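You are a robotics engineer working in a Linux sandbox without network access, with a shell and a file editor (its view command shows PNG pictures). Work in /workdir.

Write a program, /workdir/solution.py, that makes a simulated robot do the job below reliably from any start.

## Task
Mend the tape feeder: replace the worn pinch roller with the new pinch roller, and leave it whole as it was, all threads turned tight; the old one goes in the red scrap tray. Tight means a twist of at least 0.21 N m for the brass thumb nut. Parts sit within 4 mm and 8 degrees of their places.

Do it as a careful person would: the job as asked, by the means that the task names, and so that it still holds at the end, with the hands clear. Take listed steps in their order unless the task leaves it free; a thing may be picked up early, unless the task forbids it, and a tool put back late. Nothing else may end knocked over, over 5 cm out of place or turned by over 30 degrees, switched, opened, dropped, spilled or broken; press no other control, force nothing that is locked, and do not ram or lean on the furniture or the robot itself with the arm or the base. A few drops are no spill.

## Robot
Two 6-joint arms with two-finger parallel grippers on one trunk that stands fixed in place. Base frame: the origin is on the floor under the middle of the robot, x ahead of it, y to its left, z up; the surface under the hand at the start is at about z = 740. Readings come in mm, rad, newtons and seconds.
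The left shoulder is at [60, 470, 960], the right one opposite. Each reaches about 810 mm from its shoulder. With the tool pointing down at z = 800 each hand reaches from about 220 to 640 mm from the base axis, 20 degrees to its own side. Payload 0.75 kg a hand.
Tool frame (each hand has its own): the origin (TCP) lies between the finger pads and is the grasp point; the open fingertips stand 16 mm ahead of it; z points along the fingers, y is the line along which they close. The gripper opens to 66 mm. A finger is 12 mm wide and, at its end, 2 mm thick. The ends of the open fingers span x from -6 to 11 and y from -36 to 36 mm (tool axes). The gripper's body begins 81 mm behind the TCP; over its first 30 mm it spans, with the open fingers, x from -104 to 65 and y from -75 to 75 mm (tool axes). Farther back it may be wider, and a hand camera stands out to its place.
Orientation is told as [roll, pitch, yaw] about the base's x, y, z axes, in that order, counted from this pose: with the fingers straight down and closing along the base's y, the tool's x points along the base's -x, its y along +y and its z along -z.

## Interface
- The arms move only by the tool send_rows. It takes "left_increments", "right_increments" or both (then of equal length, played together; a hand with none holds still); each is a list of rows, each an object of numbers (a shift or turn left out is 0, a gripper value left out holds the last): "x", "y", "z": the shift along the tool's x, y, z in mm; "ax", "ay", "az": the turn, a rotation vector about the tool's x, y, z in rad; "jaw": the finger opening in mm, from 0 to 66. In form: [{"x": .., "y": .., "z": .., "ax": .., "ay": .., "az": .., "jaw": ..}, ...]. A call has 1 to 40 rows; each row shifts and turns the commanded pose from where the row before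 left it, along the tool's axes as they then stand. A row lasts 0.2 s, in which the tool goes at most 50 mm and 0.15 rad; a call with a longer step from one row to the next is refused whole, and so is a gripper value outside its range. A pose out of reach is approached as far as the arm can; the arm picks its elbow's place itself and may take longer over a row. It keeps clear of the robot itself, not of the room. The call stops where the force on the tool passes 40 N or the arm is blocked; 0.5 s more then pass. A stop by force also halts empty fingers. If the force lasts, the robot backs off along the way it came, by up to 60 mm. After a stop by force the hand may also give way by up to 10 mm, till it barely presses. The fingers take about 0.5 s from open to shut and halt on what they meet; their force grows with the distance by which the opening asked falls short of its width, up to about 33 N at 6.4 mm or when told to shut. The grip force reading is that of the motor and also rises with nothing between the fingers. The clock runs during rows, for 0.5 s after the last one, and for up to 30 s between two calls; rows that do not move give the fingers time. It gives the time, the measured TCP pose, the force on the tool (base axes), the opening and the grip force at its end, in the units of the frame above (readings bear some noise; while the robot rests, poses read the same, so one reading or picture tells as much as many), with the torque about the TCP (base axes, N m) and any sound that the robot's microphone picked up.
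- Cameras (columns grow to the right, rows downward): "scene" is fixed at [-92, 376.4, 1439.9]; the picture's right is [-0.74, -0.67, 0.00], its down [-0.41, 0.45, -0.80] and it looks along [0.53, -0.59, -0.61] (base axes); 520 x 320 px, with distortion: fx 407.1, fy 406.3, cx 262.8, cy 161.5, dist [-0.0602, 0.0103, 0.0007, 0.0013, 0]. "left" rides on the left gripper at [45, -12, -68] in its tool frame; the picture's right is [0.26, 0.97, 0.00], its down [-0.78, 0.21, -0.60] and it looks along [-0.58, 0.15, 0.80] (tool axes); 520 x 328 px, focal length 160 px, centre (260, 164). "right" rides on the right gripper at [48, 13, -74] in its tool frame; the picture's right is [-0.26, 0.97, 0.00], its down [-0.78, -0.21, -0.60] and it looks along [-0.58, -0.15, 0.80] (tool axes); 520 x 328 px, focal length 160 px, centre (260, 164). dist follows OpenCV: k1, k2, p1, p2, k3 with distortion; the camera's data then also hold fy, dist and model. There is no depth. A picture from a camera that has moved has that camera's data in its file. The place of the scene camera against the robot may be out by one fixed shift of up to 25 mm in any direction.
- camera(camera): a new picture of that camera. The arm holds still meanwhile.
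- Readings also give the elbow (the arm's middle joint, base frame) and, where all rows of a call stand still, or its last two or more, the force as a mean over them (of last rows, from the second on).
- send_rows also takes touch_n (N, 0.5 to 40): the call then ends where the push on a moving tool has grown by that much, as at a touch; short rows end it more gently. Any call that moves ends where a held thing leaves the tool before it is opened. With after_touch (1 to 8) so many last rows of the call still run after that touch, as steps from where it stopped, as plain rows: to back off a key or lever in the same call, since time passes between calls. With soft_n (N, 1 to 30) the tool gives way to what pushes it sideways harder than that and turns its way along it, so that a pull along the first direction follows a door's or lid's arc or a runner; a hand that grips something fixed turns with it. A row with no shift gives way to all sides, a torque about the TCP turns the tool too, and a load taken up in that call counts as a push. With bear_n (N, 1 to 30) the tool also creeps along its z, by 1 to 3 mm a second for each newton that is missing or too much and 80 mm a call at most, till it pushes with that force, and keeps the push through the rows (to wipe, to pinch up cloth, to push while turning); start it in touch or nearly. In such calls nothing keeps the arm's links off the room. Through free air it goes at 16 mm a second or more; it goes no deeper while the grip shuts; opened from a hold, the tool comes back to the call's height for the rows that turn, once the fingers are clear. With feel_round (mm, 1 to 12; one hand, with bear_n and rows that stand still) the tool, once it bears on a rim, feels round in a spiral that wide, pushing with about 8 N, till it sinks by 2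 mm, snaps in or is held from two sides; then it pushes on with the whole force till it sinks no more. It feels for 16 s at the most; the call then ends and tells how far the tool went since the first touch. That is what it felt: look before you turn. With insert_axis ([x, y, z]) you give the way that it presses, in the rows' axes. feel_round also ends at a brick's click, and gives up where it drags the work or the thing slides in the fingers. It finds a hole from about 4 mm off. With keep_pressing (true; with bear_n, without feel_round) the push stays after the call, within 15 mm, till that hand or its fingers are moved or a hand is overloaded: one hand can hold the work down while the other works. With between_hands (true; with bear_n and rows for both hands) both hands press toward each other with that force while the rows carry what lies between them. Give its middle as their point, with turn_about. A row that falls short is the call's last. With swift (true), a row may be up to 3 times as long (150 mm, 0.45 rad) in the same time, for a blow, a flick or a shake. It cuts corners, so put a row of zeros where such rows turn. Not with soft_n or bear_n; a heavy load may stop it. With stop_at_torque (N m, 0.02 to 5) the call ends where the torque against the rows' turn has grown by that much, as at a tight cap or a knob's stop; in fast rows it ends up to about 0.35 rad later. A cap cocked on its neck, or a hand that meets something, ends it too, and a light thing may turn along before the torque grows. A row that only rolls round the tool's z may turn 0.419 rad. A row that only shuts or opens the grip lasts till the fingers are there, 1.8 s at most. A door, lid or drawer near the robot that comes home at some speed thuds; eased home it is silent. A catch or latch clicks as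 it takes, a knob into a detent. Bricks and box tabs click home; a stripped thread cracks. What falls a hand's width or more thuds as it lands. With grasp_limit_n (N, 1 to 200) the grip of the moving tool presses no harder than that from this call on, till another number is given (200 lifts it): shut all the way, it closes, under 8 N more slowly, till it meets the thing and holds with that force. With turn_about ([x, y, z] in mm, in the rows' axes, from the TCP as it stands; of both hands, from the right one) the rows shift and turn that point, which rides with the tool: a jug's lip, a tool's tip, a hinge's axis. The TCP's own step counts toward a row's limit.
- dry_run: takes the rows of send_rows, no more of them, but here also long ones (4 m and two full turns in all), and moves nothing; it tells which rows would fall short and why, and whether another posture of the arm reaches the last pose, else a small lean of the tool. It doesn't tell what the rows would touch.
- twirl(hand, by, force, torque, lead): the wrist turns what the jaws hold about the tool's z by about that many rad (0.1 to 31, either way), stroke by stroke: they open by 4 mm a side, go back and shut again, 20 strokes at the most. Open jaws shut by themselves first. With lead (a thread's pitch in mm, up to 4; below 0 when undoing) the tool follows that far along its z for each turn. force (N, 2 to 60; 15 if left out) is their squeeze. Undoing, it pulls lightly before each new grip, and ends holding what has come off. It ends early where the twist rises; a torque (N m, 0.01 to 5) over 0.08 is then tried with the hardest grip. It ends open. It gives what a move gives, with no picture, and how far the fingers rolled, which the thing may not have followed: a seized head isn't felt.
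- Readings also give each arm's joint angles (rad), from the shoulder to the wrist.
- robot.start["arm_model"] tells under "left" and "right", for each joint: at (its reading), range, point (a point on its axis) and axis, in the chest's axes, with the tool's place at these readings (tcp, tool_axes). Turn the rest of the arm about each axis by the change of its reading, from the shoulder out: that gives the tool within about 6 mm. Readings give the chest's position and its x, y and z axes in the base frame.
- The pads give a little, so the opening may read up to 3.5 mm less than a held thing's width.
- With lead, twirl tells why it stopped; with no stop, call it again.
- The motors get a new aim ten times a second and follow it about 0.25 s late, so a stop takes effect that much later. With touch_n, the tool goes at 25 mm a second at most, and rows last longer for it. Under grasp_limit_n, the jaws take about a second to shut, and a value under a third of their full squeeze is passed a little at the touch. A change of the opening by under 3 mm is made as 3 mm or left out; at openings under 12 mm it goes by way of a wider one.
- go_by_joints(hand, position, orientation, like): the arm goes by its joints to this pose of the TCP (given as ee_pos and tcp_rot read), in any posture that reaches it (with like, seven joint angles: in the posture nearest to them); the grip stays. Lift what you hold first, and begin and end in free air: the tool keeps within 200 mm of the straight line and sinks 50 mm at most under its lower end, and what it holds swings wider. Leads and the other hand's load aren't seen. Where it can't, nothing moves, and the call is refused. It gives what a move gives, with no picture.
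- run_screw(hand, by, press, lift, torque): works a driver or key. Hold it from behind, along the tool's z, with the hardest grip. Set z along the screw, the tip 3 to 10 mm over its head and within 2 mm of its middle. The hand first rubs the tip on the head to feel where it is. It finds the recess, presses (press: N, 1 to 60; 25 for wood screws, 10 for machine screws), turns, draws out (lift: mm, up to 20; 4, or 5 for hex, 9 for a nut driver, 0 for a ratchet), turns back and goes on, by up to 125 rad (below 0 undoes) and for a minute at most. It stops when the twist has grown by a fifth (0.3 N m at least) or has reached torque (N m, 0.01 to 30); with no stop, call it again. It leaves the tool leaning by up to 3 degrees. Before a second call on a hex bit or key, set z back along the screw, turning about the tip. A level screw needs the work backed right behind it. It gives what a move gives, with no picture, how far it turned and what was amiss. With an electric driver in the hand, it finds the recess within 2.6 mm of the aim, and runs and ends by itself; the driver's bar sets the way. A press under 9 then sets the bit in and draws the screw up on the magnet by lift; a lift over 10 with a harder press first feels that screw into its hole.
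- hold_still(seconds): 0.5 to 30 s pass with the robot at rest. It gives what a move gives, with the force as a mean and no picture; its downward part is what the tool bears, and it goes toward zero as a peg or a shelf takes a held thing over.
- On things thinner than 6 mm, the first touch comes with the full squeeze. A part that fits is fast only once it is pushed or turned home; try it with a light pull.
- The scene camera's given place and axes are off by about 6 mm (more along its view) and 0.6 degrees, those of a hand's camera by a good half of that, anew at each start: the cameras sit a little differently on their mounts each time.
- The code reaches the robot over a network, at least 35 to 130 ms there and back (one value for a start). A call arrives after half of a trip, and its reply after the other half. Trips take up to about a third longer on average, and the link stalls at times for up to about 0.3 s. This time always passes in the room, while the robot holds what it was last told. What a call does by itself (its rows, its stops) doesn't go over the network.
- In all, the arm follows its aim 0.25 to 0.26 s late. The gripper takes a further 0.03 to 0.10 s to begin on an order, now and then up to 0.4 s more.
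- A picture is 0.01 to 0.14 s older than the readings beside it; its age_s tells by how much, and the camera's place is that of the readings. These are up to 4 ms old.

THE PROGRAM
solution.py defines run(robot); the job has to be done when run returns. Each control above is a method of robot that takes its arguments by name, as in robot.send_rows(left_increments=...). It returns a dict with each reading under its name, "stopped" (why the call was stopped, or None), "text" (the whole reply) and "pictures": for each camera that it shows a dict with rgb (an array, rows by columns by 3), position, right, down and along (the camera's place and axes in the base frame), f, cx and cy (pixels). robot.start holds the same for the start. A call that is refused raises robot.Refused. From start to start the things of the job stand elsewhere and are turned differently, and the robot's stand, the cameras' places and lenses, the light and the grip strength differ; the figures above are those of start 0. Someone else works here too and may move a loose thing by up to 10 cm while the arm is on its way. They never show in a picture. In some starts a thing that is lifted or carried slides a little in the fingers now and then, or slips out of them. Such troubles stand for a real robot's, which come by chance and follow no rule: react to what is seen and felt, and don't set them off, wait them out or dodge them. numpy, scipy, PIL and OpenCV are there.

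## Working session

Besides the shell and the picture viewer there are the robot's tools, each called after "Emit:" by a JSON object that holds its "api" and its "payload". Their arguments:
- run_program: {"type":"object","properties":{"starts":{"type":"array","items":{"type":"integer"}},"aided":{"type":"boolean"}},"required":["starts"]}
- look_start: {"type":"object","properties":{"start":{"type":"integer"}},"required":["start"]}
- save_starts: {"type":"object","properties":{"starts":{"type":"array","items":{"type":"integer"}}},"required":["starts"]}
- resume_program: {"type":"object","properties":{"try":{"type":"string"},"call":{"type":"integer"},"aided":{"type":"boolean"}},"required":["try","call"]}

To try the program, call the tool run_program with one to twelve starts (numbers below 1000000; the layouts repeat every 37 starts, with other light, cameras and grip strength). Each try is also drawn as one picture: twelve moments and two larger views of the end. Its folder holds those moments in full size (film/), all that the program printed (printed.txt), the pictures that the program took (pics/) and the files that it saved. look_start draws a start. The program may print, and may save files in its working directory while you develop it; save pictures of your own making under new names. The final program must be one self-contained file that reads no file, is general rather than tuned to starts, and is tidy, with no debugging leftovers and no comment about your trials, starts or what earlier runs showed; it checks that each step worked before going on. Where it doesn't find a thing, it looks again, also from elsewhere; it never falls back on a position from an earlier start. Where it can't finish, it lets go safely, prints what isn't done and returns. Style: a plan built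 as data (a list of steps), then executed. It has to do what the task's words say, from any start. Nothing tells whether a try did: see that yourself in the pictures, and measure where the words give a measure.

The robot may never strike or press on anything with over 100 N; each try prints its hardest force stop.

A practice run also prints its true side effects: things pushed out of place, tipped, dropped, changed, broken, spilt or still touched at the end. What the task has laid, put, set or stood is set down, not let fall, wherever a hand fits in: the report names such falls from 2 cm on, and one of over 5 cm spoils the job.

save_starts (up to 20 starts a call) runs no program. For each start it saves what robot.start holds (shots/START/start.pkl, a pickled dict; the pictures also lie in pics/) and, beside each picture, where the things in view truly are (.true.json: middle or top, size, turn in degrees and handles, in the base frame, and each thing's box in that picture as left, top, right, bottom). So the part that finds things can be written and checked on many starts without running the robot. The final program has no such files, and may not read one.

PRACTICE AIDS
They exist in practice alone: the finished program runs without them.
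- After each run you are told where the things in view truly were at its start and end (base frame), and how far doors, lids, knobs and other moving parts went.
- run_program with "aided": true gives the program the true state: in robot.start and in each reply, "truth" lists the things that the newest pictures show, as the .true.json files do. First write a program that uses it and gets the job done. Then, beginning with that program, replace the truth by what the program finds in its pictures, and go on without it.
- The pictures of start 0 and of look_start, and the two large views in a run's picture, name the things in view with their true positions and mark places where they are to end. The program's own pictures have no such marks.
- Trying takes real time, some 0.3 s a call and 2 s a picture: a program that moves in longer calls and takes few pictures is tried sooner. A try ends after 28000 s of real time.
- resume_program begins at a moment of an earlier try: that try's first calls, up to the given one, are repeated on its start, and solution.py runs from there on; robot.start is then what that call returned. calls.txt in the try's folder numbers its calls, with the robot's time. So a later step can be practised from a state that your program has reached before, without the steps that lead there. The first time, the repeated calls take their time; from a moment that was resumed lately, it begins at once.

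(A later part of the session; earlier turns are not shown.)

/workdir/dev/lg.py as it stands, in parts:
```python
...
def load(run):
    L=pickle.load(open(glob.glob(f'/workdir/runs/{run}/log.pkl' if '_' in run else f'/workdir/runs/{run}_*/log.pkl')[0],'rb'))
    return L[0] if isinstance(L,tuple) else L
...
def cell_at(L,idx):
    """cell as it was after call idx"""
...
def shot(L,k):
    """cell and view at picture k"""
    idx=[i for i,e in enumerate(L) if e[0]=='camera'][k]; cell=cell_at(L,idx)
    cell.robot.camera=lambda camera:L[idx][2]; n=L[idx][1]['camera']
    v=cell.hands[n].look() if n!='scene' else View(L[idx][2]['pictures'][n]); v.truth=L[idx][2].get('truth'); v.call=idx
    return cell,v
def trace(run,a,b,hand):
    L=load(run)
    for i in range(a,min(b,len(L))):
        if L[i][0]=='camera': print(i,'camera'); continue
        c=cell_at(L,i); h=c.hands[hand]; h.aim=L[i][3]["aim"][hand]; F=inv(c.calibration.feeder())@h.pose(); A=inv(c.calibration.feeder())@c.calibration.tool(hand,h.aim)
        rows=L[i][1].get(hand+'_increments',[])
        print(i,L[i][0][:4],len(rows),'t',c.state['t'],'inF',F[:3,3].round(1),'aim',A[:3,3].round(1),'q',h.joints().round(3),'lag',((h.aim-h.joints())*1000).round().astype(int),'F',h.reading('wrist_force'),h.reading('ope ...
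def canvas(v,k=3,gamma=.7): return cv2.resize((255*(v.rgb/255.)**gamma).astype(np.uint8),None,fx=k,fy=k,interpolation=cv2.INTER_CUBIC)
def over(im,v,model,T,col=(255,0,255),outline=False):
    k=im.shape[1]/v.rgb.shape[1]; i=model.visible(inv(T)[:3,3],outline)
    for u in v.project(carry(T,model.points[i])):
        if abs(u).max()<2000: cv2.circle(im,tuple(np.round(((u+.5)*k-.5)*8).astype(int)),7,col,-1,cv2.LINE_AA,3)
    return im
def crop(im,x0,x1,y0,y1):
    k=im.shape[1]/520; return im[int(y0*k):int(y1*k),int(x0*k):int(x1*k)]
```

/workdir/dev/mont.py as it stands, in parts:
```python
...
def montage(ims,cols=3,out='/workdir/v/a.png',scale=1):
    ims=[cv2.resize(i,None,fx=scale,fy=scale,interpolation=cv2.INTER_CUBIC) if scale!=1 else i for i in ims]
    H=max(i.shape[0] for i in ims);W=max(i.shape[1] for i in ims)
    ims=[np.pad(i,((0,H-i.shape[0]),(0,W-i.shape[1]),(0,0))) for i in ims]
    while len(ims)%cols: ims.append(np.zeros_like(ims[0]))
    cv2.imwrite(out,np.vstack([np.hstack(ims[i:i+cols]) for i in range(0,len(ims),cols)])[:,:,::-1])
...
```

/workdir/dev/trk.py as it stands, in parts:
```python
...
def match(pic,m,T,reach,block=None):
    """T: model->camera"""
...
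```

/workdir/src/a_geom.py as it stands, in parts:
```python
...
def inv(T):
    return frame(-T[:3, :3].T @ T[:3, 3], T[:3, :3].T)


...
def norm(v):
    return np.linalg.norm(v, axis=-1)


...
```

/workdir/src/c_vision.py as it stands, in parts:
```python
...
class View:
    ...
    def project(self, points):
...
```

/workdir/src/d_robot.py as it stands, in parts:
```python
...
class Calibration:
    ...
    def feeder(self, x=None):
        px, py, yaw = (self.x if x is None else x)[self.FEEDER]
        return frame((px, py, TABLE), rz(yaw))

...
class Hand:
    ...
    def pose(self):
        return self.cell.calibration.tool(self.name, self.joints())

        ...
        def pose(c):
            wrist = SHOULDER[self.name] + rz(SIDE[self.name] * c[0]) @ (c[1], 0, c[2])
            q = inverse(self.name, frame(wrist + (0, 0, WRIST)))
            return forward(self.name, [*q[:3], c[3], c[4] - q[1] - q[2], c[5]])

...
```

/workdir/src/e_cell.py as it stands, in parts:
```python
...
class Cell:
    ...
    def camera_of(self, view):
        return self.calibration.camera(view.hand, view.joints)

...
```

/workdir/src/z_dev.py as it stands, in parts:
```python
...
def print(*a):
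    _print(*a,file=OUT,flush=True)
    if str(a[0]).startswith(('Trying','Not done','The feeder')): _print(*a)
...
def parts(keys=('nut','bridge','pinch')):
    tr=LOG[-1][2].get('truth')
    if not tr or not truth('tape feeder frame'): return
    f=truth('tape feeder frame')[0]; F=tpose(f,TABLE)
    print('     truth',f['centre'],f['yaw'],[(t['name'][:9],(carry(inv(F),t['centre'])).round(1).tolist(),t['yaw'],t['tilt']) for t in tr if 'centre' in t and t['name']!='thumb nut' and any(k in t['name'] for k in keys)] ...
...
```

```bash
cd /workdir; for s in 2 3 7 9; do echo "== $s"; grep -n -B7 "Trying to lay" runs/016_start$s/out.txt | cut -c1-220 | head -26; done
```

```text
== 2
397-      step l t 459.0 inF [-2.9 -0.1 73.6] miss [0.1 0.4 3.1] [ 0.1 -0.   0.5] lag [ -3   3 -18   3 -11  -7] q6 -0.70 F [-4.4, 5.2, 7.3] [0.66, 0.19, 0.12] jaw 35.6 32.6
398-  lower l t 459.0 inF [-2.9 -0.1 73.6] miss [0.1 0.4 3.1] [ 0.1 -0.   0.5] lag [ -3   3 -18   3 -11  -7] q6 -0.70 F [-4.4, 5.2, 7.3] [0.66, 0.19, 0.12] jaw 35.6 32.6
399-  [pic 63 call 266 left]
400-     truth [382.0, 37.0, 794.0] -90.0 [('new pinch', [0.0, 0.0, 66.0], 90.0, 0), ('pressure ', [-384.0, 3.0, 11.0], 0.0, 0), ('brass thu', [-116.0, 138.0, 6.0], -145.0, 0), ('brass thu', [230.0, -40.0, 6.0], -165.0, 
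401-     fit 14 share 0.60 [-0.1  0.2 -0.2] [ 0.2  0.3 -0. ]
402-     fit 2 share 0.68 [0.9 0.2 0.1] [ 0.2  2.6 -0. ]
403-     seen new pinch roller [0.9 0.2 0.1] False
404:Trying to lay the new roller in the feeder: the new pinch roller is not in its place.
--
491-      step l t 552.3 inF [-3.8  0.7 74.4] miss [-0.7 -1.   3.4] [-0.2  0.  -0.2] lag [-6  0 -6 -4 -9  1] q6 -0.73 F [-1.5, -0.5, 6.4] [0.46, 0.22, 0.12] jaw 35.6 32.9
492-  lower l t 552.3 inF [-3.8  0.7 74.4] miss [-0.7 -1.   3.4] [-0.2  0.  -0.2] lag [-6  0 -6 -4 -9  1] q6 -0.73 F [-1.5, -0.5, 6.4] [0.46, 0.22, 0.12] jaw 35.6 32.9
493-  [pic 79 call 337 left]
494-     truth [382.0, 37.0, 794.0] -90.0 [('new pinch', [1.0, 0.0, 66.0], 90.0, 0), ('pressure ', [-384.0, 3.0, 11.0], 0.0, 0), ('brass thu', [-116.0, 138.0, 6.0], -145.0, 0), ('brass thu', [230.0, -40.0, 6.0], -165.0, 
495-     fit 14 share 0.52 [-0.3  0.1  0.1] [ 0.1  0.3 -0. ]
496-     fit 2 share 0.75 [-0.5  0.4  0.1] [ 0.   2.7 -0.2]
497-     seen new pinch roller [-0.5  0.4  0.1] False
498:Trying to lay the new roller in the feeder: the new pinch roller is not in its place.
--
586-      step l t 654.1 inF [-2.9  0.2 75.3] miss [-0.1 -1.5  3.4] [-0.3  0.   0.2] lag [ -4  -2  -2  -5 -11  -6] q6 -0.71 F [-0.4, -3.3, 7.3] [0.51, 0.27, 0.15] jaw 35.6 33.0
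587-  lower l t 654.1 inF [-2.9  0.2 75.3] miss [-0.1 -1.5  3.4] [-0.3  0.   0.2] lag [ -4  -2  -2  -5 -11  -6] q6 -0.71 F [-0.4, -3.3, 7.3] [0.51, 0.27, 0.15] jaw 35.6 33.0
588-  [pic 95 call 411 left]
589-     truth [382.0, 37.0, 794.0] -89.0 [('new pinch', [1.0, 1.0, 66.0], 90.0, 0), ('pressure ', [-383.9, 9.7, 11.0], 0.0, 0), ('brass thu', [-113.6, 140.0, 6.0], -145.0, 0), ('brass thu', [229.3, -44.0, 6.0], -165.0, 
590-     fit 14 share 0.58 [-0.4 -0.2  0.2] [0.1 0.3 0. ]
591-     fit 2 share 0.72 [-0.3 -0.1  0.7] [-0.2  2.   0.2]
592-     seen new pinch roller [-0.3 -0.1  0.7] False
593:Trying to lay the new roller in the feeder: the new pinch roller is not in its place.
== 3
379-     grip True [3.9 0.2 8.9] z axis [ 0.12  0.   -0.99]
380-  travel l t 424.4 inF [  5.7   1.2 129.7] miss [-0.4  0.8 -2.6] [ 0.4 -0.   0.1] lag [-2 -7 -7  2 -1 -5] q6 2.51 F [1.3, -1.4, 0.5] [0.16, 0.11, -0.01] jaw 35.5 32.9
381-  [pic 62 call 245 left]
382-     truth [402.0, -45.0, 794.0] -93.0 [('new pinch', [-2.9, -1.2, 121.0], -92.0, 7), ('pressure ', [366.1, -88.0, 11.0], -90.0, 0), ('brass thu', [-312.2, -62.4, 6.0], -178.0, 0), ('brass thu', [183.5, -81.5, 6.0], 
383-     fit 2 share 0.79 [ 0.3  0.1 -0.4] [-1.  -0.6 -0.2]
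384-     grip True [3.5 0.3 9.3] z axis [ 0.13  0.02 -0.99]
385-     fit 12 share 0.60 [-1.3 -0.9  0.1] [ 0.2  0.1 -0.4]
386:Trying to lay the new roller in the feeder: the left hand is held up.
--
487-      step l t 538.2 inF [ 3.3  2.5 74.5] miss [-0.6 -0.2  2.9] [-0.1  0.  -0. ] lag [ -6  -1 -10   2  -4  -9] q6 2.56 F [-1.6, -0.1, 8.3] [0.58, 0.11, 0.16] jaw 35.5 32.6
488-  lower l t 538.2 inF [ 3.3  2.5 74.5] miss [-0.6 -0.2  2.9] [-0.1  0.  -0. ] lag [ -6  -1 -10   2  -4  -9] q6 2.56 F [-1.6, -0.1, 8.3] [0.58, 0.11, 0.16] jaw 35.5 32.6
489-  [pic 81 call 334 left]
490-     truth [402.0, -45.0, 794.0] -93.0 [('new pinch', [-1.0, -0.1, 66.0], -93.0, 14), ('pressure ', [366.1, -88.0, 11.0], -90.0, 0), ('brass thu', [-312.2, -62.4, 6.0], -178.0, 0), ('brass thu', [183.5, -81.5, 6.0], 
491-     fit 14 share 0.60 [0.2 0.1 0.4] [0.3 0.1 0. ]
492-     fit 2 share 0.83 [ 0.9 -0.4  0.9] [ 0.1 -2.3  0.1]
493-     seen new pinch roller [ 0.9 -0.4  0.9] False
494:Trying to lay the new roller in the feeder: the new pinch roller is not in its place.
--
582-      step r t 631.4 inF [ 3.5 -0.3 74.3] miss [0.4 0.5 2.9] [ 0.2 -0.2  0.1] lag [ 2 -4 -3  3  3  1] q6 -0.54 F [-0.5, 0.7, 5.7] [0.26, -0.11, 0.04] jaw 35.5 32.9
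583-  lower r t 631.4 inF [ 3.5 -0.3 74.3] miss [0.4 0.5 2.9] [ 0.2 -0.2  0.1] lag [ 2 -4 -3  3  3  1] q6 -0.54 F [-0.5, 0.7, 5.7] [0.26, -0.11, 0.04] jaw 35.5 32.9
584-  [pic 97 call 407 right]
585-     truth [402.0, -45.0, 794.0] -93.0 [('new pinch', [-1.0, -0.1, 66.0], -93.0, 14), ('pressure ', [366.1, -88.0, 11.0], -90.0, 0), ('brass thu', [-312.2, -62.4, 6.0], -178.0, 0), ('brass thu', [183.5, -81.5, 6.0], 
586-     fit 14 share 0.63 [-0.2 -0.2  0.3] [ 0.1 -0.1 -0. ]
587-     fit 2 share 0.76 [ 0.7 -0.1  1. ] [-0.  -1.7 -0.1]
588-     seen new pinch roller [ 0.7 -0.1  1. ] False
589:Trying to lay the new roller in the feeder: the new pinch roller is not in its place.
== 7
502-      step r t 555.5 inF [-4.7  1.  74.9] miss [0.9 0.2 1.6] [ 0.2  0.1 -0. ] lag [ 1 -8  3  0 -2 -2] q6 -1.08 F [3.4, 2.9, 10.1] [-0.02, 0.2, -0.04] jaw 35.5 32.8
503-  lower r t 555.5 inF [-4.7  1.  74.9] miss [0.9 0.2 3.6] [ 0.2  0.1 -0. ] lag [ 1 -8  3  0 -2 -2] q6 -1.08 F [3.4, 2.9, 10.1] [-0.02, 0.2, -0.04] jaw 35.5 32.8
504-  [pic 89 call 354 right]
505-     truth [419.0, -93.0, 794.0] -69.0 [('new pinch', [-0.9, 0.4, 66.0], -69.0, 16), ('pressure ', [343.8, -226.2, 11.0], 120.0, 0), ('brass thu', [85.5, -148.5, 6.0], -116.0, 0), ('brass thu', [177.5, -198.8, 6.0], 
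506-     fit 14 share 0.65 [-0.1 -0.3  0.5] [-0.3 -0.  -0. ]
507-     fit 2 share 0.77 [-0.   0.5  0.9] [ 0.8  1.4 -0.3]
508-     seen new pinch roller [-0.   0.5  0.9] False
509:Trying to lay the new roller in the feeder: the new pinch roller is not in its place.
--
598-      step r t 638.2 inF [-3.6  1.1 74.3] miss [0.7 0.9 3.4] [ 0.2 -0.2  0. ] lag [ 3 -8  2  1 -5  1] q6 -1.07 F [3.8, 4.1, 9.0] [0.09, 0.3, 0.09] jaw 35.5 33.1
599-  lower r t 638.2 inF [-3.6  1.1 74.3] miss [0.7 0.9 3.4] [ 0.2 -0.2  0. ] lag [ 3 -8  2  1 -5  1] q6 -1.07 F [3.8, 4.1, 9.0] [0.09, 0.3, 0.09] jaw 35.5 33.1
600-  [pic 105 call 421 right]
601-     truth [419.0, -93.0, 794.0] -69.0 [('new pinch', [-0.9, 0.4, 66.0], -69.0, 16), ('pressure ', [343.8, -226.2, 11.0], 120.0, 0), ('brass thu', [85.5, -148.5, 6.0], -116.0, 0), ('brass thu', [177.5, -198.8, 6.0], 
602-     fit 14 share 0.66 [-0.1  0.   0.4] [-0.3 -0.  -0. ]
603-     fit 2 share 0.76 [-0.3  0.4  1.1] [ 0.3  1.3 -0.2]
604-     seen new pinch roller [-0.3  0.4  1.1] False
605:Trying to lay the new roller in the feeder: the new pinch roller is not in its place.
--
689-      step r t 719.8 inF [-4.2  0.9 75.4] miss [0.6 0.7 3.4] [ 0.1 -0.1  0.2] lag [  3  -7   6   2 -13   8] q6 -1.06 F [1.0, 0.6, 10.0] [0.11, 0.35, 0.1] jaw 35.5 33.5
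690-  lower r t 719.8 inF [-4.2  0.9 75.4] miss [0.6 0.7 3.4] [ 0.1 -0.1  0.2] lag [  3  -7   6   2 -13   8] q6 -1.06 F [1.0, 0.6, 10.0] [0.11, 0.35, 0.1] jaw 35.5 33.5
691-  [pic 121 call 489 right]
692-     truth [419.0, -93.0, 794.0] -69.0 [('new pinch', [-0.9, 0.4, 66.0], -69.0, 15), ('pressure ', [343.8, -226.2, 11.0], 120.0, 0), ('brass thu', [85.5, -148.5, 6.0], -116.0, 0), ('brass thu', [177.5, -198.8, 6.0], 
693-     fit 14 share 0.67 [-0.1  0.1  0.5] [-0.3 -0.   0. ]
694-     fit 2 share 0.77 [-0.4  0.4  1.2] [ 0.3  1.3 -0.3]
695-     seen new pinch roller [-0.4  0.4  1.2] False
696:Trying to lay the new roller in the feeder: the new pinch roller is not in its place.
== 9
399-      step l t 437.7 inF [-5.7  0.4 73.7] miss [1.2 0.  3.1] [ 0.1 -0.1  0.1] lag [ 6  1  4  8 -7 -8] q6 2.83 F [2.5, 0.6, 14.2] [0.29, 0.18, 0.06] jaw 35.4 33.4
400-  lower l t 437.7 inF [-5.7  0.4 73.7] miss [1.2 0.  3.1] [ 0.1 -0.1  0.1] lag [ 6  1  4  8 -7 -8] q6 2.83 F [2.5, 0.6, 14.2] [0.29, 0.18, 0.06] jaw 35.4 33.4
401-  [pic 62 call 268 left]
402-     truth [411.0, -35.0, 794.0] -73.0 [('new pinch', [-1.0, 0.3, 66.0], -73.0, 2), ('pressure ', [316.1, -180.3, 11.0], 120.0, 0), ('brass thu', [-145.5, 98.8, 6.0], -85.0, 0), ('brass thu', [148.3, -161.4, 6.0], -1
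403-     fit 14 share 0.57 [-0.2 -0.8 -0.1] [-0.4 -0.2  0.1]
404-     fit 2 share 0.85 [-0.2  1.   2. ] [-0.7 -0.2  0. ]
405-     seen new pinch roller [-0.2  1.   2. ] False
406:Trying to lay the new roller in the feeder: the new pinch roller is not in its place.
--
496-      step r t 526.8 inF [-1.7  0.3 76.7] miss [0.4 0.1 3.4] [ 0.1 -0.   0.1] lag [  5  -5   5   1 -11   7] q6 -0.97 F [2.2, 0.6, 9.6] [0.06, 0.28, 0.22] jaw 35.4 32.8
497-  lower r t 526.8 inF [-1.7  0.3 76.7] miss [0.4 0.1 3.4] [ 0.1 -0.   0.1] lag [  5  -5   5   1 -11   7] q6 -0.97 F [2.2, 0.6, 9.6] [0.06, 0.28, 0.22] jaw 35.4 32.8
498-  [pic 78 call 342 right]
499-     truth [411.0, -35.0, 794.0] -73.0 [('new pinch', [0.3, 1.0, 66.0], -73.0, 1), ('pressure ', [316.1, -180.3, 11.0], 120.0, 0), ('brass thu', [-145.5, 98.8, 6.0], -85.0, 0), ('brass thu', [148.3, -161.4, 6.0], -11
500-     fit 14 share 0.59 [ 0.3 -0.1  0.4] [-0.2 -0.   0. ]
501-     fit 2 share 0.69 [0.5 0.3 1.6] [ 0.2  1.9 -0.2]
502-     seen new pinch roller [0.5 0.3 1.6] False
503:Trying to lay the new roller in the feeder: the new pinch roller is not in its place.
--
588-      step r t 618.9 inF [-3.1  0.2 77.1] miss [-0.2  0.9  0.9] [ 0.  -0.2  0.1] lag [ -4  -9  10   5 -10  -5] q6 -0.96 F [3.1, 5.0, 10.0] [-0.4, 0.12, -0.04] jaw 35.4 33.1
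589-  lower r t 618.9 inF [-3.1  0.2 77.1] miss [-0.2  0.9  2.9] [ 0.  -0.2  0.1] lag [ -4  -9  10   5 -10  -5] q6 -0.96 F [3.1, 5.0, 10.0] [-0.4, 0.12, -0.04] jaw 35.4 33.1
590-  [pic 94 call 414 right]
591-     truth [411.0, -35.0, 794.0] -73.0 [('new pinch', [0.0, 0.0, 66.0], -73.0, 0), ('pressure ', [316.1, -180.3, 11.0], 120.0, 0), ('brass thu', [-145.5, 98.8, 6.0], -85.0, 0), ('brass thu', [148.3, -161.4, 6.0], -11
592-     fit 14 share 0.59 [0.4 0.  0.1] [-0.1 -0.1 -0. ]
593-     fit 2 share 0.73 [ 0.3 -0.   1.3] [ 0.2  1.8 -0.4]
594-     seen new pinch roller [ 0.3 -0.   1.3] False
595:Trying to lay the new roller in the feeder: the new pinch roller is not in its place.
```

```bash
cd /workdir/dev; cat > t1.py <<'E'
from lg import *
ims=[]
for run,k in (('016_start2',63),('016_start9',62),('016_start3',81),('016_start7',89)):
    L=load(run); c,v=shot(L,k); im=canvas(v,4); p=c.parts['new roller']; cam=inv(c.camera_of(v))
    T=cam@c.calibration.feeder()@p.seat
    u=v.project(T[:3,3]); x0,y0=int(u[0]-90),int(u[1]-70)
    a=crop(im,x0,x0+180,y0,y0+120).copy()
    over(im,v,p.model,T); ims+= [a,crop(im,x0,x0+180,y0,y0+120)]
montage(ims,2,scale=0.9)
trace('016_start3',240,258,'left')
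E
python3 t1.py
```

```text
240 send 2 t 417.4 inF [187.6  75.2  25.7] aim [184.2  70.2  36.3] q [0.82 0.61 1.72 0.14 0.9  0.69] lag [ -3 -23  -5  -1   2  -2] F [-0.6, -0.4, -0.5] 35.5 
241 send 3 t 418.6 inF [188.5  75.7  26.3] aim [181.8  68.   49. ] q [0.82 0.61 1.72 0.14 0.91 0.69] lag [ -2 -51  -4   0   4  -3] F [3.5, -2.9, -6.0] 35.5 
242 send 1 t 419.4 inF [187.7  76.8  29.7] aim [181.2  69.1  52.4] q [0.82 0.6  1.72 0.14 0.92 0.7 ] lag [ -3 -51  -5   1   5  -7] F [2.7, -2.1, -7.0] 35.5 
243 camera
244 send 21 t 424.4 inF [  5.7   1.2 129.7] aim [  4.3  -0.6 136.4] q [0.98 0.95 0.68 0.   1.36 2.51] lag [-2 -7 -7  2 -1 -5] F [1.3, -1.4, 0.5] 35.5 
245 camera
246 send 2 t 425.6 inF [  5.8   0.9 104.1] aim [  5.1  -2.5 108.9] q [0.97 0.98 0.71 0.03 1.29 2.5 ] lag [ -5   0 -15   5   4  -7] F [1.9, -2.9, 8.4] 35.5 
247 send 1 t 426.4 inF [  5.7   0.9 104. ] aim [  4.9  -2.3 108.7] q [0.97 0.98 0.71 0.03 1.29 2.5 ] lag [ -5   2 -19   7   9  -9] F [2.4, -3.8, 8.2] 35.5 
248 send 1 t 427.2 inF [  5.7   1.3 103.8] aim [  4.9  -1.9 108. ] q [0.97 0.98 0.71 0.03 1.29 2.49] lag [ -5   3 -19   5   8  -9] F [-9.1, 10.7, 2.5] 35.5 
249 send 2 t 428.3 inF [  5.6   1.2 103.8] aim [  3.9  -1.1 108. ] q [0.97 0.98 0.71 0.03 1.29 2.49] lag [  0   4 -20  -5   8  -8] F [-0.8, 0.1, 6.7] 35.5 
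250 send 1 t 429.1 inF [  5.6   1.3 103.8] aim [  3.4  -1.4 108.4] q [0.97 0.98 0.71 0.03 1.29 2.49] lag [  0   5 -24  -6   8  -8] F [-9.6, 15.1, 4.4] 35.5 
251 send 1 t 429.9 inF [  5.5   1.3 103.7] aim [  3.1  -1.8 108.7] q [0.97 0.98 0.7  0.03 1.3  2.49] lag [  0   2 -18  -5   2  -9] F [-10.3, 15.3, 3.0] 35.5 
252 send 2 t 430.9 inF [  5.9   1.5 104. ] aim [  0.1  -3.9 140.6] q [0.97 0.98 0.71 0.03 1.3  2.49] lag [ -1 -54  -9  -3  -2  -3] F [0.4, 0.3, -5.6] 35.5 
253 send 2 t 431.9 inF [ 4.6  1.6 99.4] aim [  2.6  -3.8 109.5] q [0.97 0.99 0.71 0.03 1.29 2.5 ] lag [ -5  -3 -25   1   7  -3] F [-5.3, 7.7, -1.1] 35.5 
254 send 31 t 438.9 inF [ 335.8 -162.2  154.8] aim [ 336.3 -166.7  160.9] q [ 0.38  0.81  0.85 -0.1   1.52 -1.18] lag [ -3   8 -36  -2  17  -6] F [1.8, 0.0, 0.8] 35.5 
255 camera
256 send 4 t 440.5 inF [ 334.9 -161.5   68.1] aim [ 333.1 -166.2   73.7] q [ 0.38  0.9   0.98 -0.1   1.31 -1.16] lag [  2   2 -23  -5   8   4] F [2.2, -0.6, 0.7] 35.5 
257 camera
```

View /workdir/v/a.png

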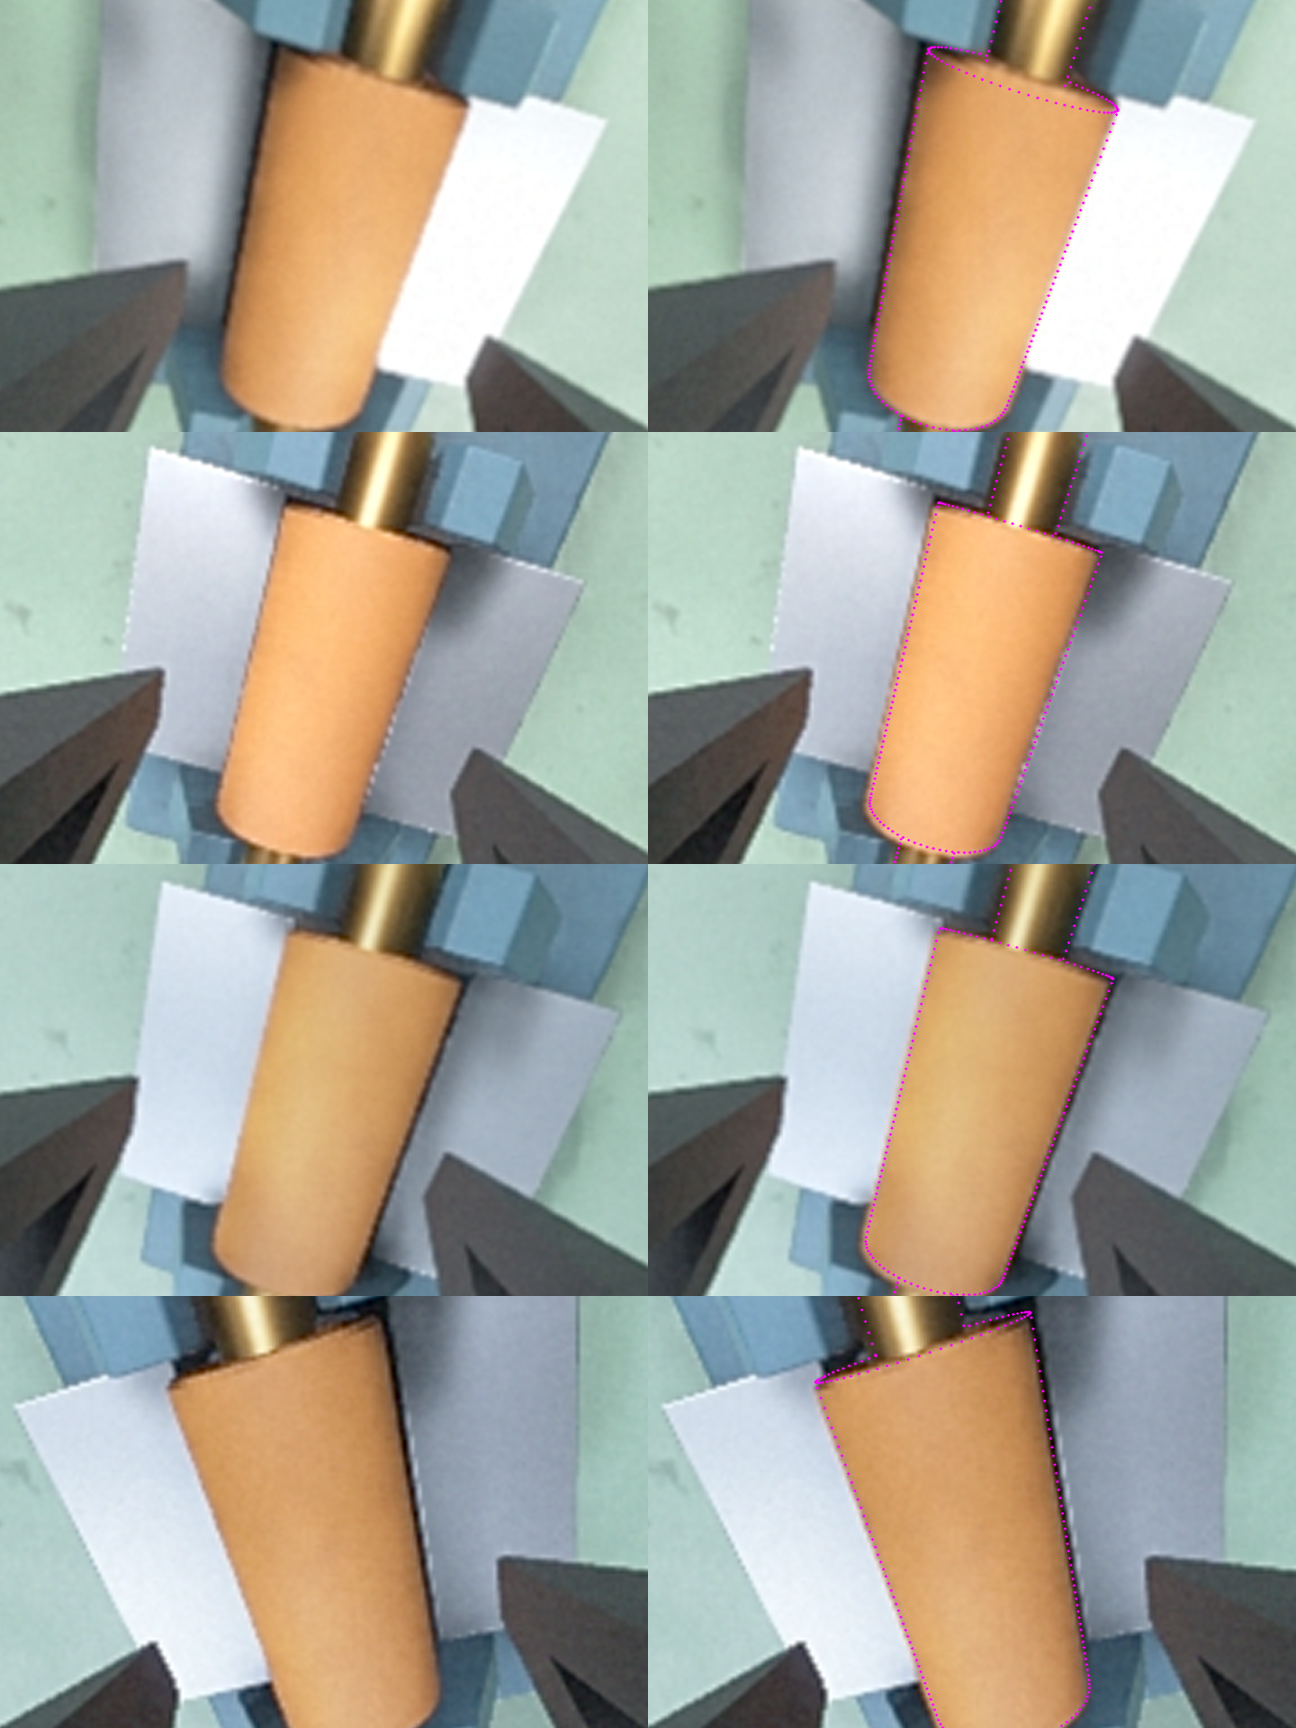

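```bash
cd /workdir; grep -n -E "MARK|Trying|strokes|turn |lift|seen" runs/016_start8/out.txt | cut -c1-200 | sed -n 1,75p
```

```text
1:==== MARK 0 call 0 t 0.0
115:==== MARK 1 call 46 t 90.9
117:==== MARK 2 call 46 t 90.9
128:     seen thumb nut [-0.6 -0.2 -0.7] True
129:  strokes lean 0 sweep 2.87
131:  turn 2.87>-2.87 h 0.91 twist -0.08 l t 122.6 inF [-69.4  -0.2 114.9] miss [0. 0. 0.] [0. 0. 0.] lag [  0 -30   1   3  -3  14] q6 2.86 F [-0.9, 1.6, 1.1] [0.02, -0.38, -0.08] jaw 26.3 32.7
136:     seen thumb nut [-0.  -0.3  1.1] True
138:  turn 2.87>-2.87 h 1.83 twist -0.01 l t 135.7 inF [-70.   -0.4 118.2] miss [0. 0. 0.] [0. 0. 0.] lag [ -1 -28   3   3  -4   7] q6 2.86 F [-3.8, 2.6, -0.3] [-0.21, -0.23, -0.01] jaw 26.3 33.4
143:     seen thumb nut [-0.3 -0.4  1.4] True
145:  turn 2.87>-2.87 h 2.74 twist -0.02 l t 144.4 inF [-69.7  -0.4 119.8] miss [0. 0. 0.] [0. 0. 0.] lag [  0 -28   1   5  -3   7] q6 2.86 F [2.6, -2.2, 4.1] [0.05, -0.17, -0.02] jaw 26.3 32.8
150:     seen thumb nut [-0.1 -0.3  2.7] True
152:  turn 2.87>-2.87 h 3.65 twist -0.08 l t 159.5 inF [-69.3  -0.3 122.1] miss [0. 0. 0.] [0. 0. 0.] lag [  0 -26   4   0  -9   5] q6 2.87 F [1.0, -2.5, 2.7] [0.12, -0.04, -0.08] jaw 26.3 33.2
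157:     seen thumb nut [-0.2 -0.4  3.3] True
159:  turn 2.87>-2.87 h 4.57 twist -0.02 l t 169.2 inF [-69.3  -0.8 121.9] miss [0. 0. 0.] [0. 0. 0.] lag [  0 -26  -2   2  -2   8] q6 2.86 F [-1.8, 1.2, 0.2] [-0.11, -0.32, -0.02] jaw 26.3 33.0
164:     seen thumb nut [-0.1 -0.3  4.3] True
166:  turn 2.87>-2.87 h 5.48 twist -0.02 l t 179.9 inF [-70.   -0.3 122.4] miss [0. 0. 0.] [0. 0. 0.] lag [  0 -27   0   4  -2   3] q6 2.86 F [1.3, -1.2, 2.4] [0.12, -0.01, -0.02] jaw 26.3 32.9
171:     seen thumb nut [-0.2 -0.2  5.3] True
173:  turn 2.87>-2.87 h 6.39 twist -0.02 l t 189.5 inF [-70.3  -0.1 122.9] miss [0. 0. 0.] [0. 0. 0.] lag [  2 -27  -2   0  -2   3] q6 2.87 F [0.6, 0.5, -0.5] [-0.07, 0.02, -0.02] jaw 26.3 33.1
174:  lift True l t 193.8 inF [-70.8  -0.4 139.5] miss [0. 0. 0.] [0. 0. 0.] lag [ -2 -49 -11   0   1  -6] q6 2.87 F [-1.4, 0.6, -5.5] [-0.16, -0.16, 0.02] jaw 26.3 33.3
195:==== MARK 3 call 112 t 208.9
206:     seen thumb nut [ 0.1  0.4 -0.1] True
207:  strokes lean 0.36 sweep 0.9
209:  turn 0.90>-0.90 h 0.29 twist -0.07 r t 231.9 inF [ 73.5  -2.  116.3] miss [0. 0. 0.] [0. 0. 0.] lag [ -4  -2 -25   4   9  -9] q6 -0.97 F [-10.9, -9.3, 0.6] [0.16, -0.02, -0.07] jaw 26.3 33.0
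214:     seen thumb nut [-0.4  0.1  0.8] True
216:  turn 0.90>-0.90 h 0.57 twist -0.07 r t 243.9 inF [ 72.5  -1.9 118.2] miss [0. 0. 0.] [0. 0. 0.] lag [ -5   2 -27   3  10 -10] q6 -0.96 F [-11.4, -10.1, -0.2] [0.14, -0.05, -0.08] jaw 26.8 32.7
221:     seen thumb nut [-0.4  0.2  1.1] True
223:  turn 0.90>-0.90 h 0.86 twist 0.10 r t 260.6 inF [ 72.7  -2.5 116.8] miss [0. 0. 0.] [0. 0. 0.] lag [ -5  -4 -15   5   6   2] q6 -0.98 F [-11.3, -8.8, 0.1] [0.15, -0.51, -0.07] jaw 26.3 33.2
228:     seen thumb nut [-0.4 -0.   1.6] True
230:  turn 0.90>-0.90 h 1.15 twist -0.07 r t 278.6 inF [ 73.4  -2.  118.4] miss [0. 0. 0.] [0. 0. 0.] lag [ -1   9 -39   2  18  -6] q6 -0.97 F [-11.3, -10.8, 2.8] [0.1, -0.02, -0.08] jaw 26.8 33.6
235:     seen thumb nut [-0.5 -0.1  1.8] True
237:  turn 0.90>-0.90 h 1.43 twist -0.04 r t 291.4 inF [ 72.2  -1.3 120.2] miss [0. 0. 0.] [0. 0. 0.] lag [ -1  12 -35  -3  22  -2] q6 -0.97 F [-9.5, -8.1, 3.3] [0.02, -0.09, -0.07] jaw 26.5 32.9
242:     seen thumb nut [-0.5 -0.1  1.9] True
244:  turn 0.90>-0.90 h 1.72 twist -0.02 r t 308.6 inF [ 74.4  -2.6 116.3] miss [0. 0. 0.] [0. 0. 0.] lag [  1   6 -36   4  19  -2] q6 -0.97 F [-11.5, -11.3, 1.6] [-0.04, -0.1, -0.05] jaw 26.8 33.0
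249:     seen thumb nut [-0.6 -0.3  2.6] True
251:  turn 0.90>-0.90 h 2.88 twist -0.03 r t 325.0 inF [ 71.8  -1.2 120.7] miss [0. 0. 0.] [0. 0. 0.] lag [ -2   1 -24   1  16  -8] q6 -0.97 F [-10.0, -8.8, -0.2] [0.19, -0.07, -0.05] jaw 26.3 33.8
256:     seen thumb nut [-0.5 -0.2  2.5] True
258:  turn 0.90>-0.90 h 3.17 twist -0.02 r t 340.5 inF [ 72.4  -1.7 118.8] miss [0. 0. 0.] [0. 0. 0.] lag [ -2   3 -37   5  24  -4] q6 -0.97 F [-9.7, -7.8, 0.7] [0.13, -0.18, -0.08] jaw 26.8 33.0
263:     seen thumb nut [-0.7 -0.4  2.9] True
265:  turn 0.90>-0.90 h 3.45 twist -0.03 r t 353.1 inF [ 73.1  -1.9 121.2] miss [0. 0. 0.] [0. 0. 0.] lag [ -1   0 -22   5  11  -7] q6 -0.96 F [-11.2, -11.0, 1.6] [0.01, -0.08, -0.06] jaw 26.3 33.2
270:     seen thumb nut [-0.8 -0.6  3.6] True
272:  turn 0.90>-0.90 h 3.74 twist -0.05 r t 367.6 inF [ 72.8  -2.3 120. ] miss [0. 0. 0.] [0. 0. 0.] lag [ -1   2 -38   8  23  -4] q6 -0.97 F [-10.2, -9.1, -0.6] [0.0, -0.11, -0.09] jaw 26.8 33.6
277:     seen thumb nut [-0.7 -0.7  3.8] True
279:  turn 0.90>-0.90 h 4.03 twist -0.01 r t 379.3 inF [ 72.1  -1.5 120.8] miss [0. 0. 0.] [0. 0. 0.] lag [ -2  -3 -30   2  21  -4] q6 -0.97 F [-9.6, -8.2, -0.8] [0.02, -0.13, -0.05] jaw 26.5 32.6
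284:     seen thumb nut [-0.7 -0.5  3.9] True
286:  turn 0.90>-0.90 h 4.31 twist 0.04 r t 389.4 inF [ 72.   -1.5 121.7] miss [0. 0. 0.] [0. 0. 0.] lag [ -3  -6 -21   4  13   2] q6 -0.97 F [-12.5, -10.3, 0.2] [0.06, -0.27, -0.05] jaw 26.8 32.7
291:     seen thumb nut [-0.8 -0.6  4.5] True
293:  turn 0.90>-0.90 h 4.60 twist -0.01 r t 400.2 inF [ 72.5  -2.  120.1] miss [0. 0. 0.] [0. 0. 0.] lag [ -4  -5 -32   7  21  -3] q6 -0.97 F [-11.0, -8.1, -0.2] [-0.02, -0.26, -0.1] jaw 26.5 32.7
298:     seen thumb nut [-0.7 -0.6  4.7] True
300:  turn 0.90>-0.90 h 4.89 twist -0.04 r t 410.3 inF [ 72.6  -1.8 124.8] miss [0. 0. 0.] [0. 0. 0.] lag [ -3   2 -31   3  17  -5] q6 -0.96 F [-12.1, -9.7, -0.6] [-0.01, -0.07, -0.06] jaw 26.8 32.4
305:     seen thumb nut [-0.6 -0.6  4.8] True
307:  turn 0.90>-0.90 h 5.17 twist -0.14 r t 421.9 inF [ 72.1  -1.7 123.9] miss [0. 0. 0.] [0. 0. 0.] lag [ -3  11 -48  -1  29  -5] q6 -0.96 F [-11.1, -8.1, 0.5] [-0.05, 0.08, -0.11] jaw 26.6 33.0
312:     seen thumb nut [-0.7 -0.6  5.2] True
314:  turn 0.90>-0.90 h 5.46 twist 0.00 r t 432.2 inF [ 72.7  -1.9 121.2] miss [0. 0. 0.] [0. 0. 0.] lag [ -4   7 -50   5  31  -4] q6 -0.97 F [-11.3, -8.3, 0.2] [0.08, -0.16, -0.05] jaw 26.6 33.8
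319:     seen thumb nut [-0.9 -1.   5.7] True
321:  turn 0.90>-0.90 h 5.74 twist -0.08 r t 442.3 inF [ 71.9  -1.4 125.5] miss [0. 0. 0.] [0. 0. 0.] lag [ -3   9 -40   1  23  -1] q6 -0.97 F [-13.3, -9.9, 1.6] [0.03, 0.04, -0.07] jaw 26.8 33.3
326:     seen thumb nut [-0.8 -0.8  6.1] True
328:  turn 0.90>-0.90 h 6.03 twist 0.02 r t 453.2 inF [ 71.8  -1.5 122.5] miss [0. 0. 0.] [0. 0. 0.] lag [ -5   7 -44   7  29  -7] q6 -0.96 F [-9.8, -8.4, -0.2] [-0.01, -0.17, -0.04] jaw 26.5 32.6
333:     seen thumb nut [-0.7 -0.8  6.1] True
335:  turn 0.90>-0.90 h 6.29 twist -0.07 r t 466.2 inF [ 71.6  -1.5 123.9] miss [0. 0. 0.] [0. 0. 0.] lag [ -3  10 -46   2  30  -7] q6 -0.96 F [-12.3, -9.4, 0.7] [0.04, -0.05, -0.09] jaw 26.8 33.6
336:  lift False r t 471.2 inF [ 71.8  -7.2 126.4] miss [0. 0. 0.] [0. 0. 0.] lag [ -5 -57 -52  14  15   7] q6 -0.95 F [-16.3, -12.0, -22.3] [0.0, -0.37, -0.04] jaw 27.0 33.0
340:Trying to take off the second thumb nut: the thumb nut does not come free.
341:==== MARK 3 recover 283 call 283 t 473.8
387:Trying to take off the second thumb nut: the feeder is not where it was.
388:==== MARK 3 recover 308 call 308 t 512.8
438:     seen thumb nut [-0.1 -0.4  5.4] True
439:  strokes lean 0.36 sweep 1.0
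441:  turn 1.00>-1.00 h 6.32 twist 0.03 r t 568.2 inF [ 73.1  -2.5 117.8] miss [0. 0. 0.] [0. 0. 0.] lag [  0   0 -39   3  24   6] q6 -1.08 F [-10.9, -7.2, 0.0] [0.14, -0.37, -0.09] jaw 26.5 32.6
442:  lift True r t 572.3 inF [ 71.7  -9.3 122.8] miss [0. 0. 0.] [0. 0. 0.] lag [ -5 -52 -55   9  15  14] q6 -1.07 F [-16.7, -11.9, -21.3] [0.17, -0.43, -0.07] jaw 26.5 33.1
448:Trying to take off the second thumb nut: the force on the tool passed its limit at 40 N (the readings are from after the stop).
449:==== MARK 3 recover 351 call 351 t 577.0
452:Trying to take off the second thumb nut: the held thing left the tool.
453:==== MARK 3 recover 354 call 354 t 585.5
496:==== MARK 4 call 379 t 612.1
508:  lift True r t 643.7 inF [ 20.5  -1.2 112.6] miss [0. 0. 0.] [0. 0. 0.] lag [ -2 -74 -20  -4  20   5] q6 -0.36 F [4.2, 7.3, -19.3] [0.41, -0.37, 0.15] jaw 27.4 33.1
514:Trying to take off the pressure bridge: the force on the tool passed its limit at 40 N (the readings are from after the stop).
```

```bash
cd /workdir; grep -H "strokes lean" runs/016_*/out.txt | awk '{print $1,$4,$6}' | sed 's/runs.016_//;s/.out.txt//' | uniq -c | tr '\n' ';'; echo; grep -h " lift " runs/016_*/out.txt | sed -E 's/.*lift (\w+) (.) t ([0-9.]+) inF \[([^]]*)\].*lag \[([^]]*)\].*F \[([^]]*)\] \[.*jaw ([0-9.]+).*/\1 \2 F \6 jaw \7/' | awk '{print $1,$6,$8}' | sort -k2 -n | head -30 | tr '\n' ';'; cat > dev/t2.py <<'E'
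from lg import *
import re
for run in sys.argv[1:]:
    L=load(run); print(run)
    lines=open(glob.glob(f'/workdir/runs/{run}/out.txt')[0]).read().split('\n')
    last=None; out=[]
    for i,l in enumerate(lines):
        m=re.match(r'\s+\[pic (\d+) call (\d+)',l)
        if m: call=int(m.group(2))
        m=re.match(r'\s+turn (\S+)>(\S+) h (\S+)',l)
        if m: h=float(m.group(3))
        if 'MARK' in l: 
            if out: print('  ',' | '.join(out))
            out=[]; last=None; h=None
        m=re.match(r'\s+seen thumb nut \[(.*)\]',l)
        if m:
            c=cell_at(L,call); hand=c.hands[L[call][1]['camera']]
            t=min([t for t in L[call][2]['truth'] if t['name']=='brass thumb nut'],key=lambda t:norm(np.array(t['centre'])-hand.pose()[:3,3]))
            out.append('%s %s %.0f %s'%(h,m.group(1).split()[2],t['centre'][2]-843,'' if last is None else '%.0f'%((t['yaw']-last)%360))); last=t['yaw']
E
cd dev; python3 t2.py 016_start8 016_start10 016_start1 016_start4
```

```text
      1 start0: 0 2.87;      1 start0: 0.03 2.87;      2 start0: 0 2.87;      4 start1: 0 2.87;      1 start10: 0 2.87;      1 start10: 0.36 0.8;      1 start10: 0 2.87;      2 start10: 0.36 0.8;      1 start10: 0.36 0.7;      3 start10: 0.36 0.8;      4 start11: 0 2.87;      2 start2: 0 2.87;      2 start3: 0 2.87;      1 start4: 0 2.87;      1 start4: 0.36 1.0;      1 start4: 0 2.87;      1 start4: 0.36 1.0;      4 start5: 0 2.87;      4 start6: 0 2.87;      3 start7: 0 2.87;      1 start8: 0 2.87;      1 start8: 0.36 0.9;      1 start8: 0.36 1.0;      2 start9: 0 2.87;
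False -22.3 27.0;True -21.3 26.5;True -19.3 27.4;True -7.8 27.3;True -7.8 35.4;True -7.8 35.4;True -7.7 35.3;True -7.6 35.4;True -7.6 35.4;True -7.6 35.5;True -7.5 35.5;True -7.4 27.3;True -7.4 35.3;True -7.4 35.6;True -7.3 27.3;True -7.3 35.4;True -7.2 35.3;True -7.1 35.5;True -7.1 35.5;True -7.1 35.6;True -7.0 26.4;True -7.0 27.3;True -7.0 35.4;True -7.0 35.5;True -6.9 27.0;True -6.9 35.5;True -6.9 35.5;True -6.9 35.5;True -6.9 35.5;True -6.8 27.3;016_start8
   None -0.7 0  | 0.91 1.1 1 329 | 1.83 1.4 2 330 | 2.74 2.7 3 329 | 3.65 3.3 4 330 | 4.57 4.3 5 330 | 5.48 5.3 5 330
   None -0.1 0  | 0.29 0.8 0 104 | 0.57 1.1 1 104 | 0.86 1.6 1 106 | 1.15 1.8 1 104 | 1.43 1.9 1 105 | 1.72 2.6 2 106 | 2.88 2.5 2 104 | 3.17 2.9 2 105 | 3.45 3.6 3 104 | 3.74 3.8 3 104 | 4.03 3.9 3 105 | 4.31 4.5 3 104 | 4.6 4.7 4 106 | 4.89 4.8 4 103 | 5.17 5.2 4 103 | 5.46 5.7 5 103 | 5.74 6.1 5 104 | 6.03 6.1 5 103
   None 5.4 5 
016_start10
   None -1.7 0  | 0.91 -0.5 1 329 | 0.91 0.2 2 329 | 1.83 1.4 3 329 | 2.74 2.2 4 329 | 3.65 3. 5 331 | 4.57 4.1 5 330 | 5.48 4.4 6 331 | 5.33 4.5 6 330 | 5.4 4.9 6 330
   None -0.7 0  | 0.25 -0.3 0 93 | 0.51 0.3 0 92 | 0.76 0.4 1 91 | 1.02 0.8 1 92 | 1.27 1.1 1 91 | 1.53 1.5 1 91 | 1.78 1.6 2 92 | 2.04 2.1 2 90 | 2.29 2.3 2 92 | 2.55 2.9 3 92 | 2.8 2.7 3 92 | 3.06 3. 3 94 | 3.31 3.2 3 95 | 3.57 3.5 4 94 | 3.82 3.9 4 92 | 4.07 4.2 4 92 | 4.33 4.4 4 91 | 4.58 4.8 5 91 | 4.84 5.1 5 91 | 5.09 5.2 5 91 | 5.35 5.4 5 92 | 5.6 5.6 6 91 | 5.86 6.1 6 93 | 6.11 6.9 6 92
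   None 4.1 6  | None 3.4 6 0 | 3.2 3.4 5 31 | 2.29 2.5 4 32 | 1.37 1.2 3 32 | 0.44 0.6 2 25 | -0.02 -0.3 1 26 | -0.02 -1.6 0 26 | -0.0 0.5 0 168
   None 6. 6  | None 7. 6 0 | 5.7 6.6 6 262 | 5.45 6.3 5 267
   None 6.5 5  | 5.19 6.2 5 267
   None 6.4 5  | 5.78 5.8 5 279
   None 5.6 5  | 5.52 5.5 5 265
   None 5.6 5  | 5.27 5.5 4 267 | 5.01 4.8 4 267
   None 5. 4 
016_start1
   None -1. 0  | 0.91 0.3 1 328 | 1.83 1.4 2 328 | 2.74 2.2 3 327 | 3.65 3. 4 328 | 4.57 3.9 5 329 | 5.48 4.9 5 328
   None -1.6 0  | 0.91 0.2 1 331 | 1.83 0.7 2 329 | 1.61 1.9 3 329 | 2.52 2.7 4 329 | 3.43 3.6 5 329 | 4.35 4.5 5 329 | 5.26 4.8 6 329 | 6.18 5.1 6 327 | 6.01 5.1 6 328 | 5.99 5.2 6 329
   None 5.3 6  | None 5.4 6 0 | 4.42 4.6 5 33 | 3.51 4.2 4 32 | 2.6 3.1 3 32 | 1.68 2. 2 30 | 0.75 1.2 1 25 | -0.02 0.3 0 28 | -0.0 -0.5 0 160
   None 4.7 6  | None 4.9 6 0 | 3.79 4.1 5 31 | 2.87 3.2 4 30 | 1.96 2.2 3 31 | 1.05 1.1 2 28 | 0.13 0. 1 30 | -0.02 -0.5 0 24 | -0.01 -0.6 0 167
016_start4
   None -1.1 0  | 0.91 0.2 1 328 | 1.83 1.1 2 327 | 2.74 2. 3 328 | 3.65 2.8 4 326 | 3.72 3.2 5 327 | 4.63 4.7 5 328 | 5.54 5.1 6 329
   None 0. 0  | 0.32 0.6 0 114 | 0.64 0.6 1 116 | 0.95 1.2 1 117 | 1.27 1.4 1 118 | 1.59 1.9 2 116 | 1.91 2.2 2 117 | 2.23 2.7 2 117 | 2.55 3. 3 116 | 2.86 3.2 3 116 | 3.18 3.6 3 114 | 3.5 4. 4 117 | 3.82 4.2 4 118 | 4.14 4.7 4 121 | 4.46 4.8 5 120 | 4.77 5.1 5 115 | 5.09 5.6 5 123 | 5.41 5.8 5 120 | 5.73 6. 6 121 | 6.05 6.4 6 119
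   None 6.3 6  | None 4.7 6 0 | 3.75 4.2 5 35 | 2.83 3.1 4 32 | 1.92 2.1 3 32 | 1.01 1.6 2 31 | 0.08 0.2 1 27 | -0.02 -0.3 1 26 | -0.01 -0.9 0 132
   None 6.6 6  | None 5.5 6 0 | 5.68 5.3 6 243 | 5.36 4.9 5 244 | 5.05 4.8 5 244 | 4.73 4.3 5 245 | 4.41 4.2 4 246 | 4.09 3.9 4 246 | 3.77 3.5 4 245 | 3.45 3. 3 245 | 3.14 2.9 3 245 | 2.82 2.4 3 245 | 2.5 2.1 2 244 | 2.18 1.9 2 246 | 1.86 1.5 2 245 | 1.54 1. 2 242 | 1.23 0.7 1 243 | 0.91 0.3 1 241 | 0.59 0.1 1 240 | 0.25 -0.2 0 236 | -0.01 0.4 0 261
```

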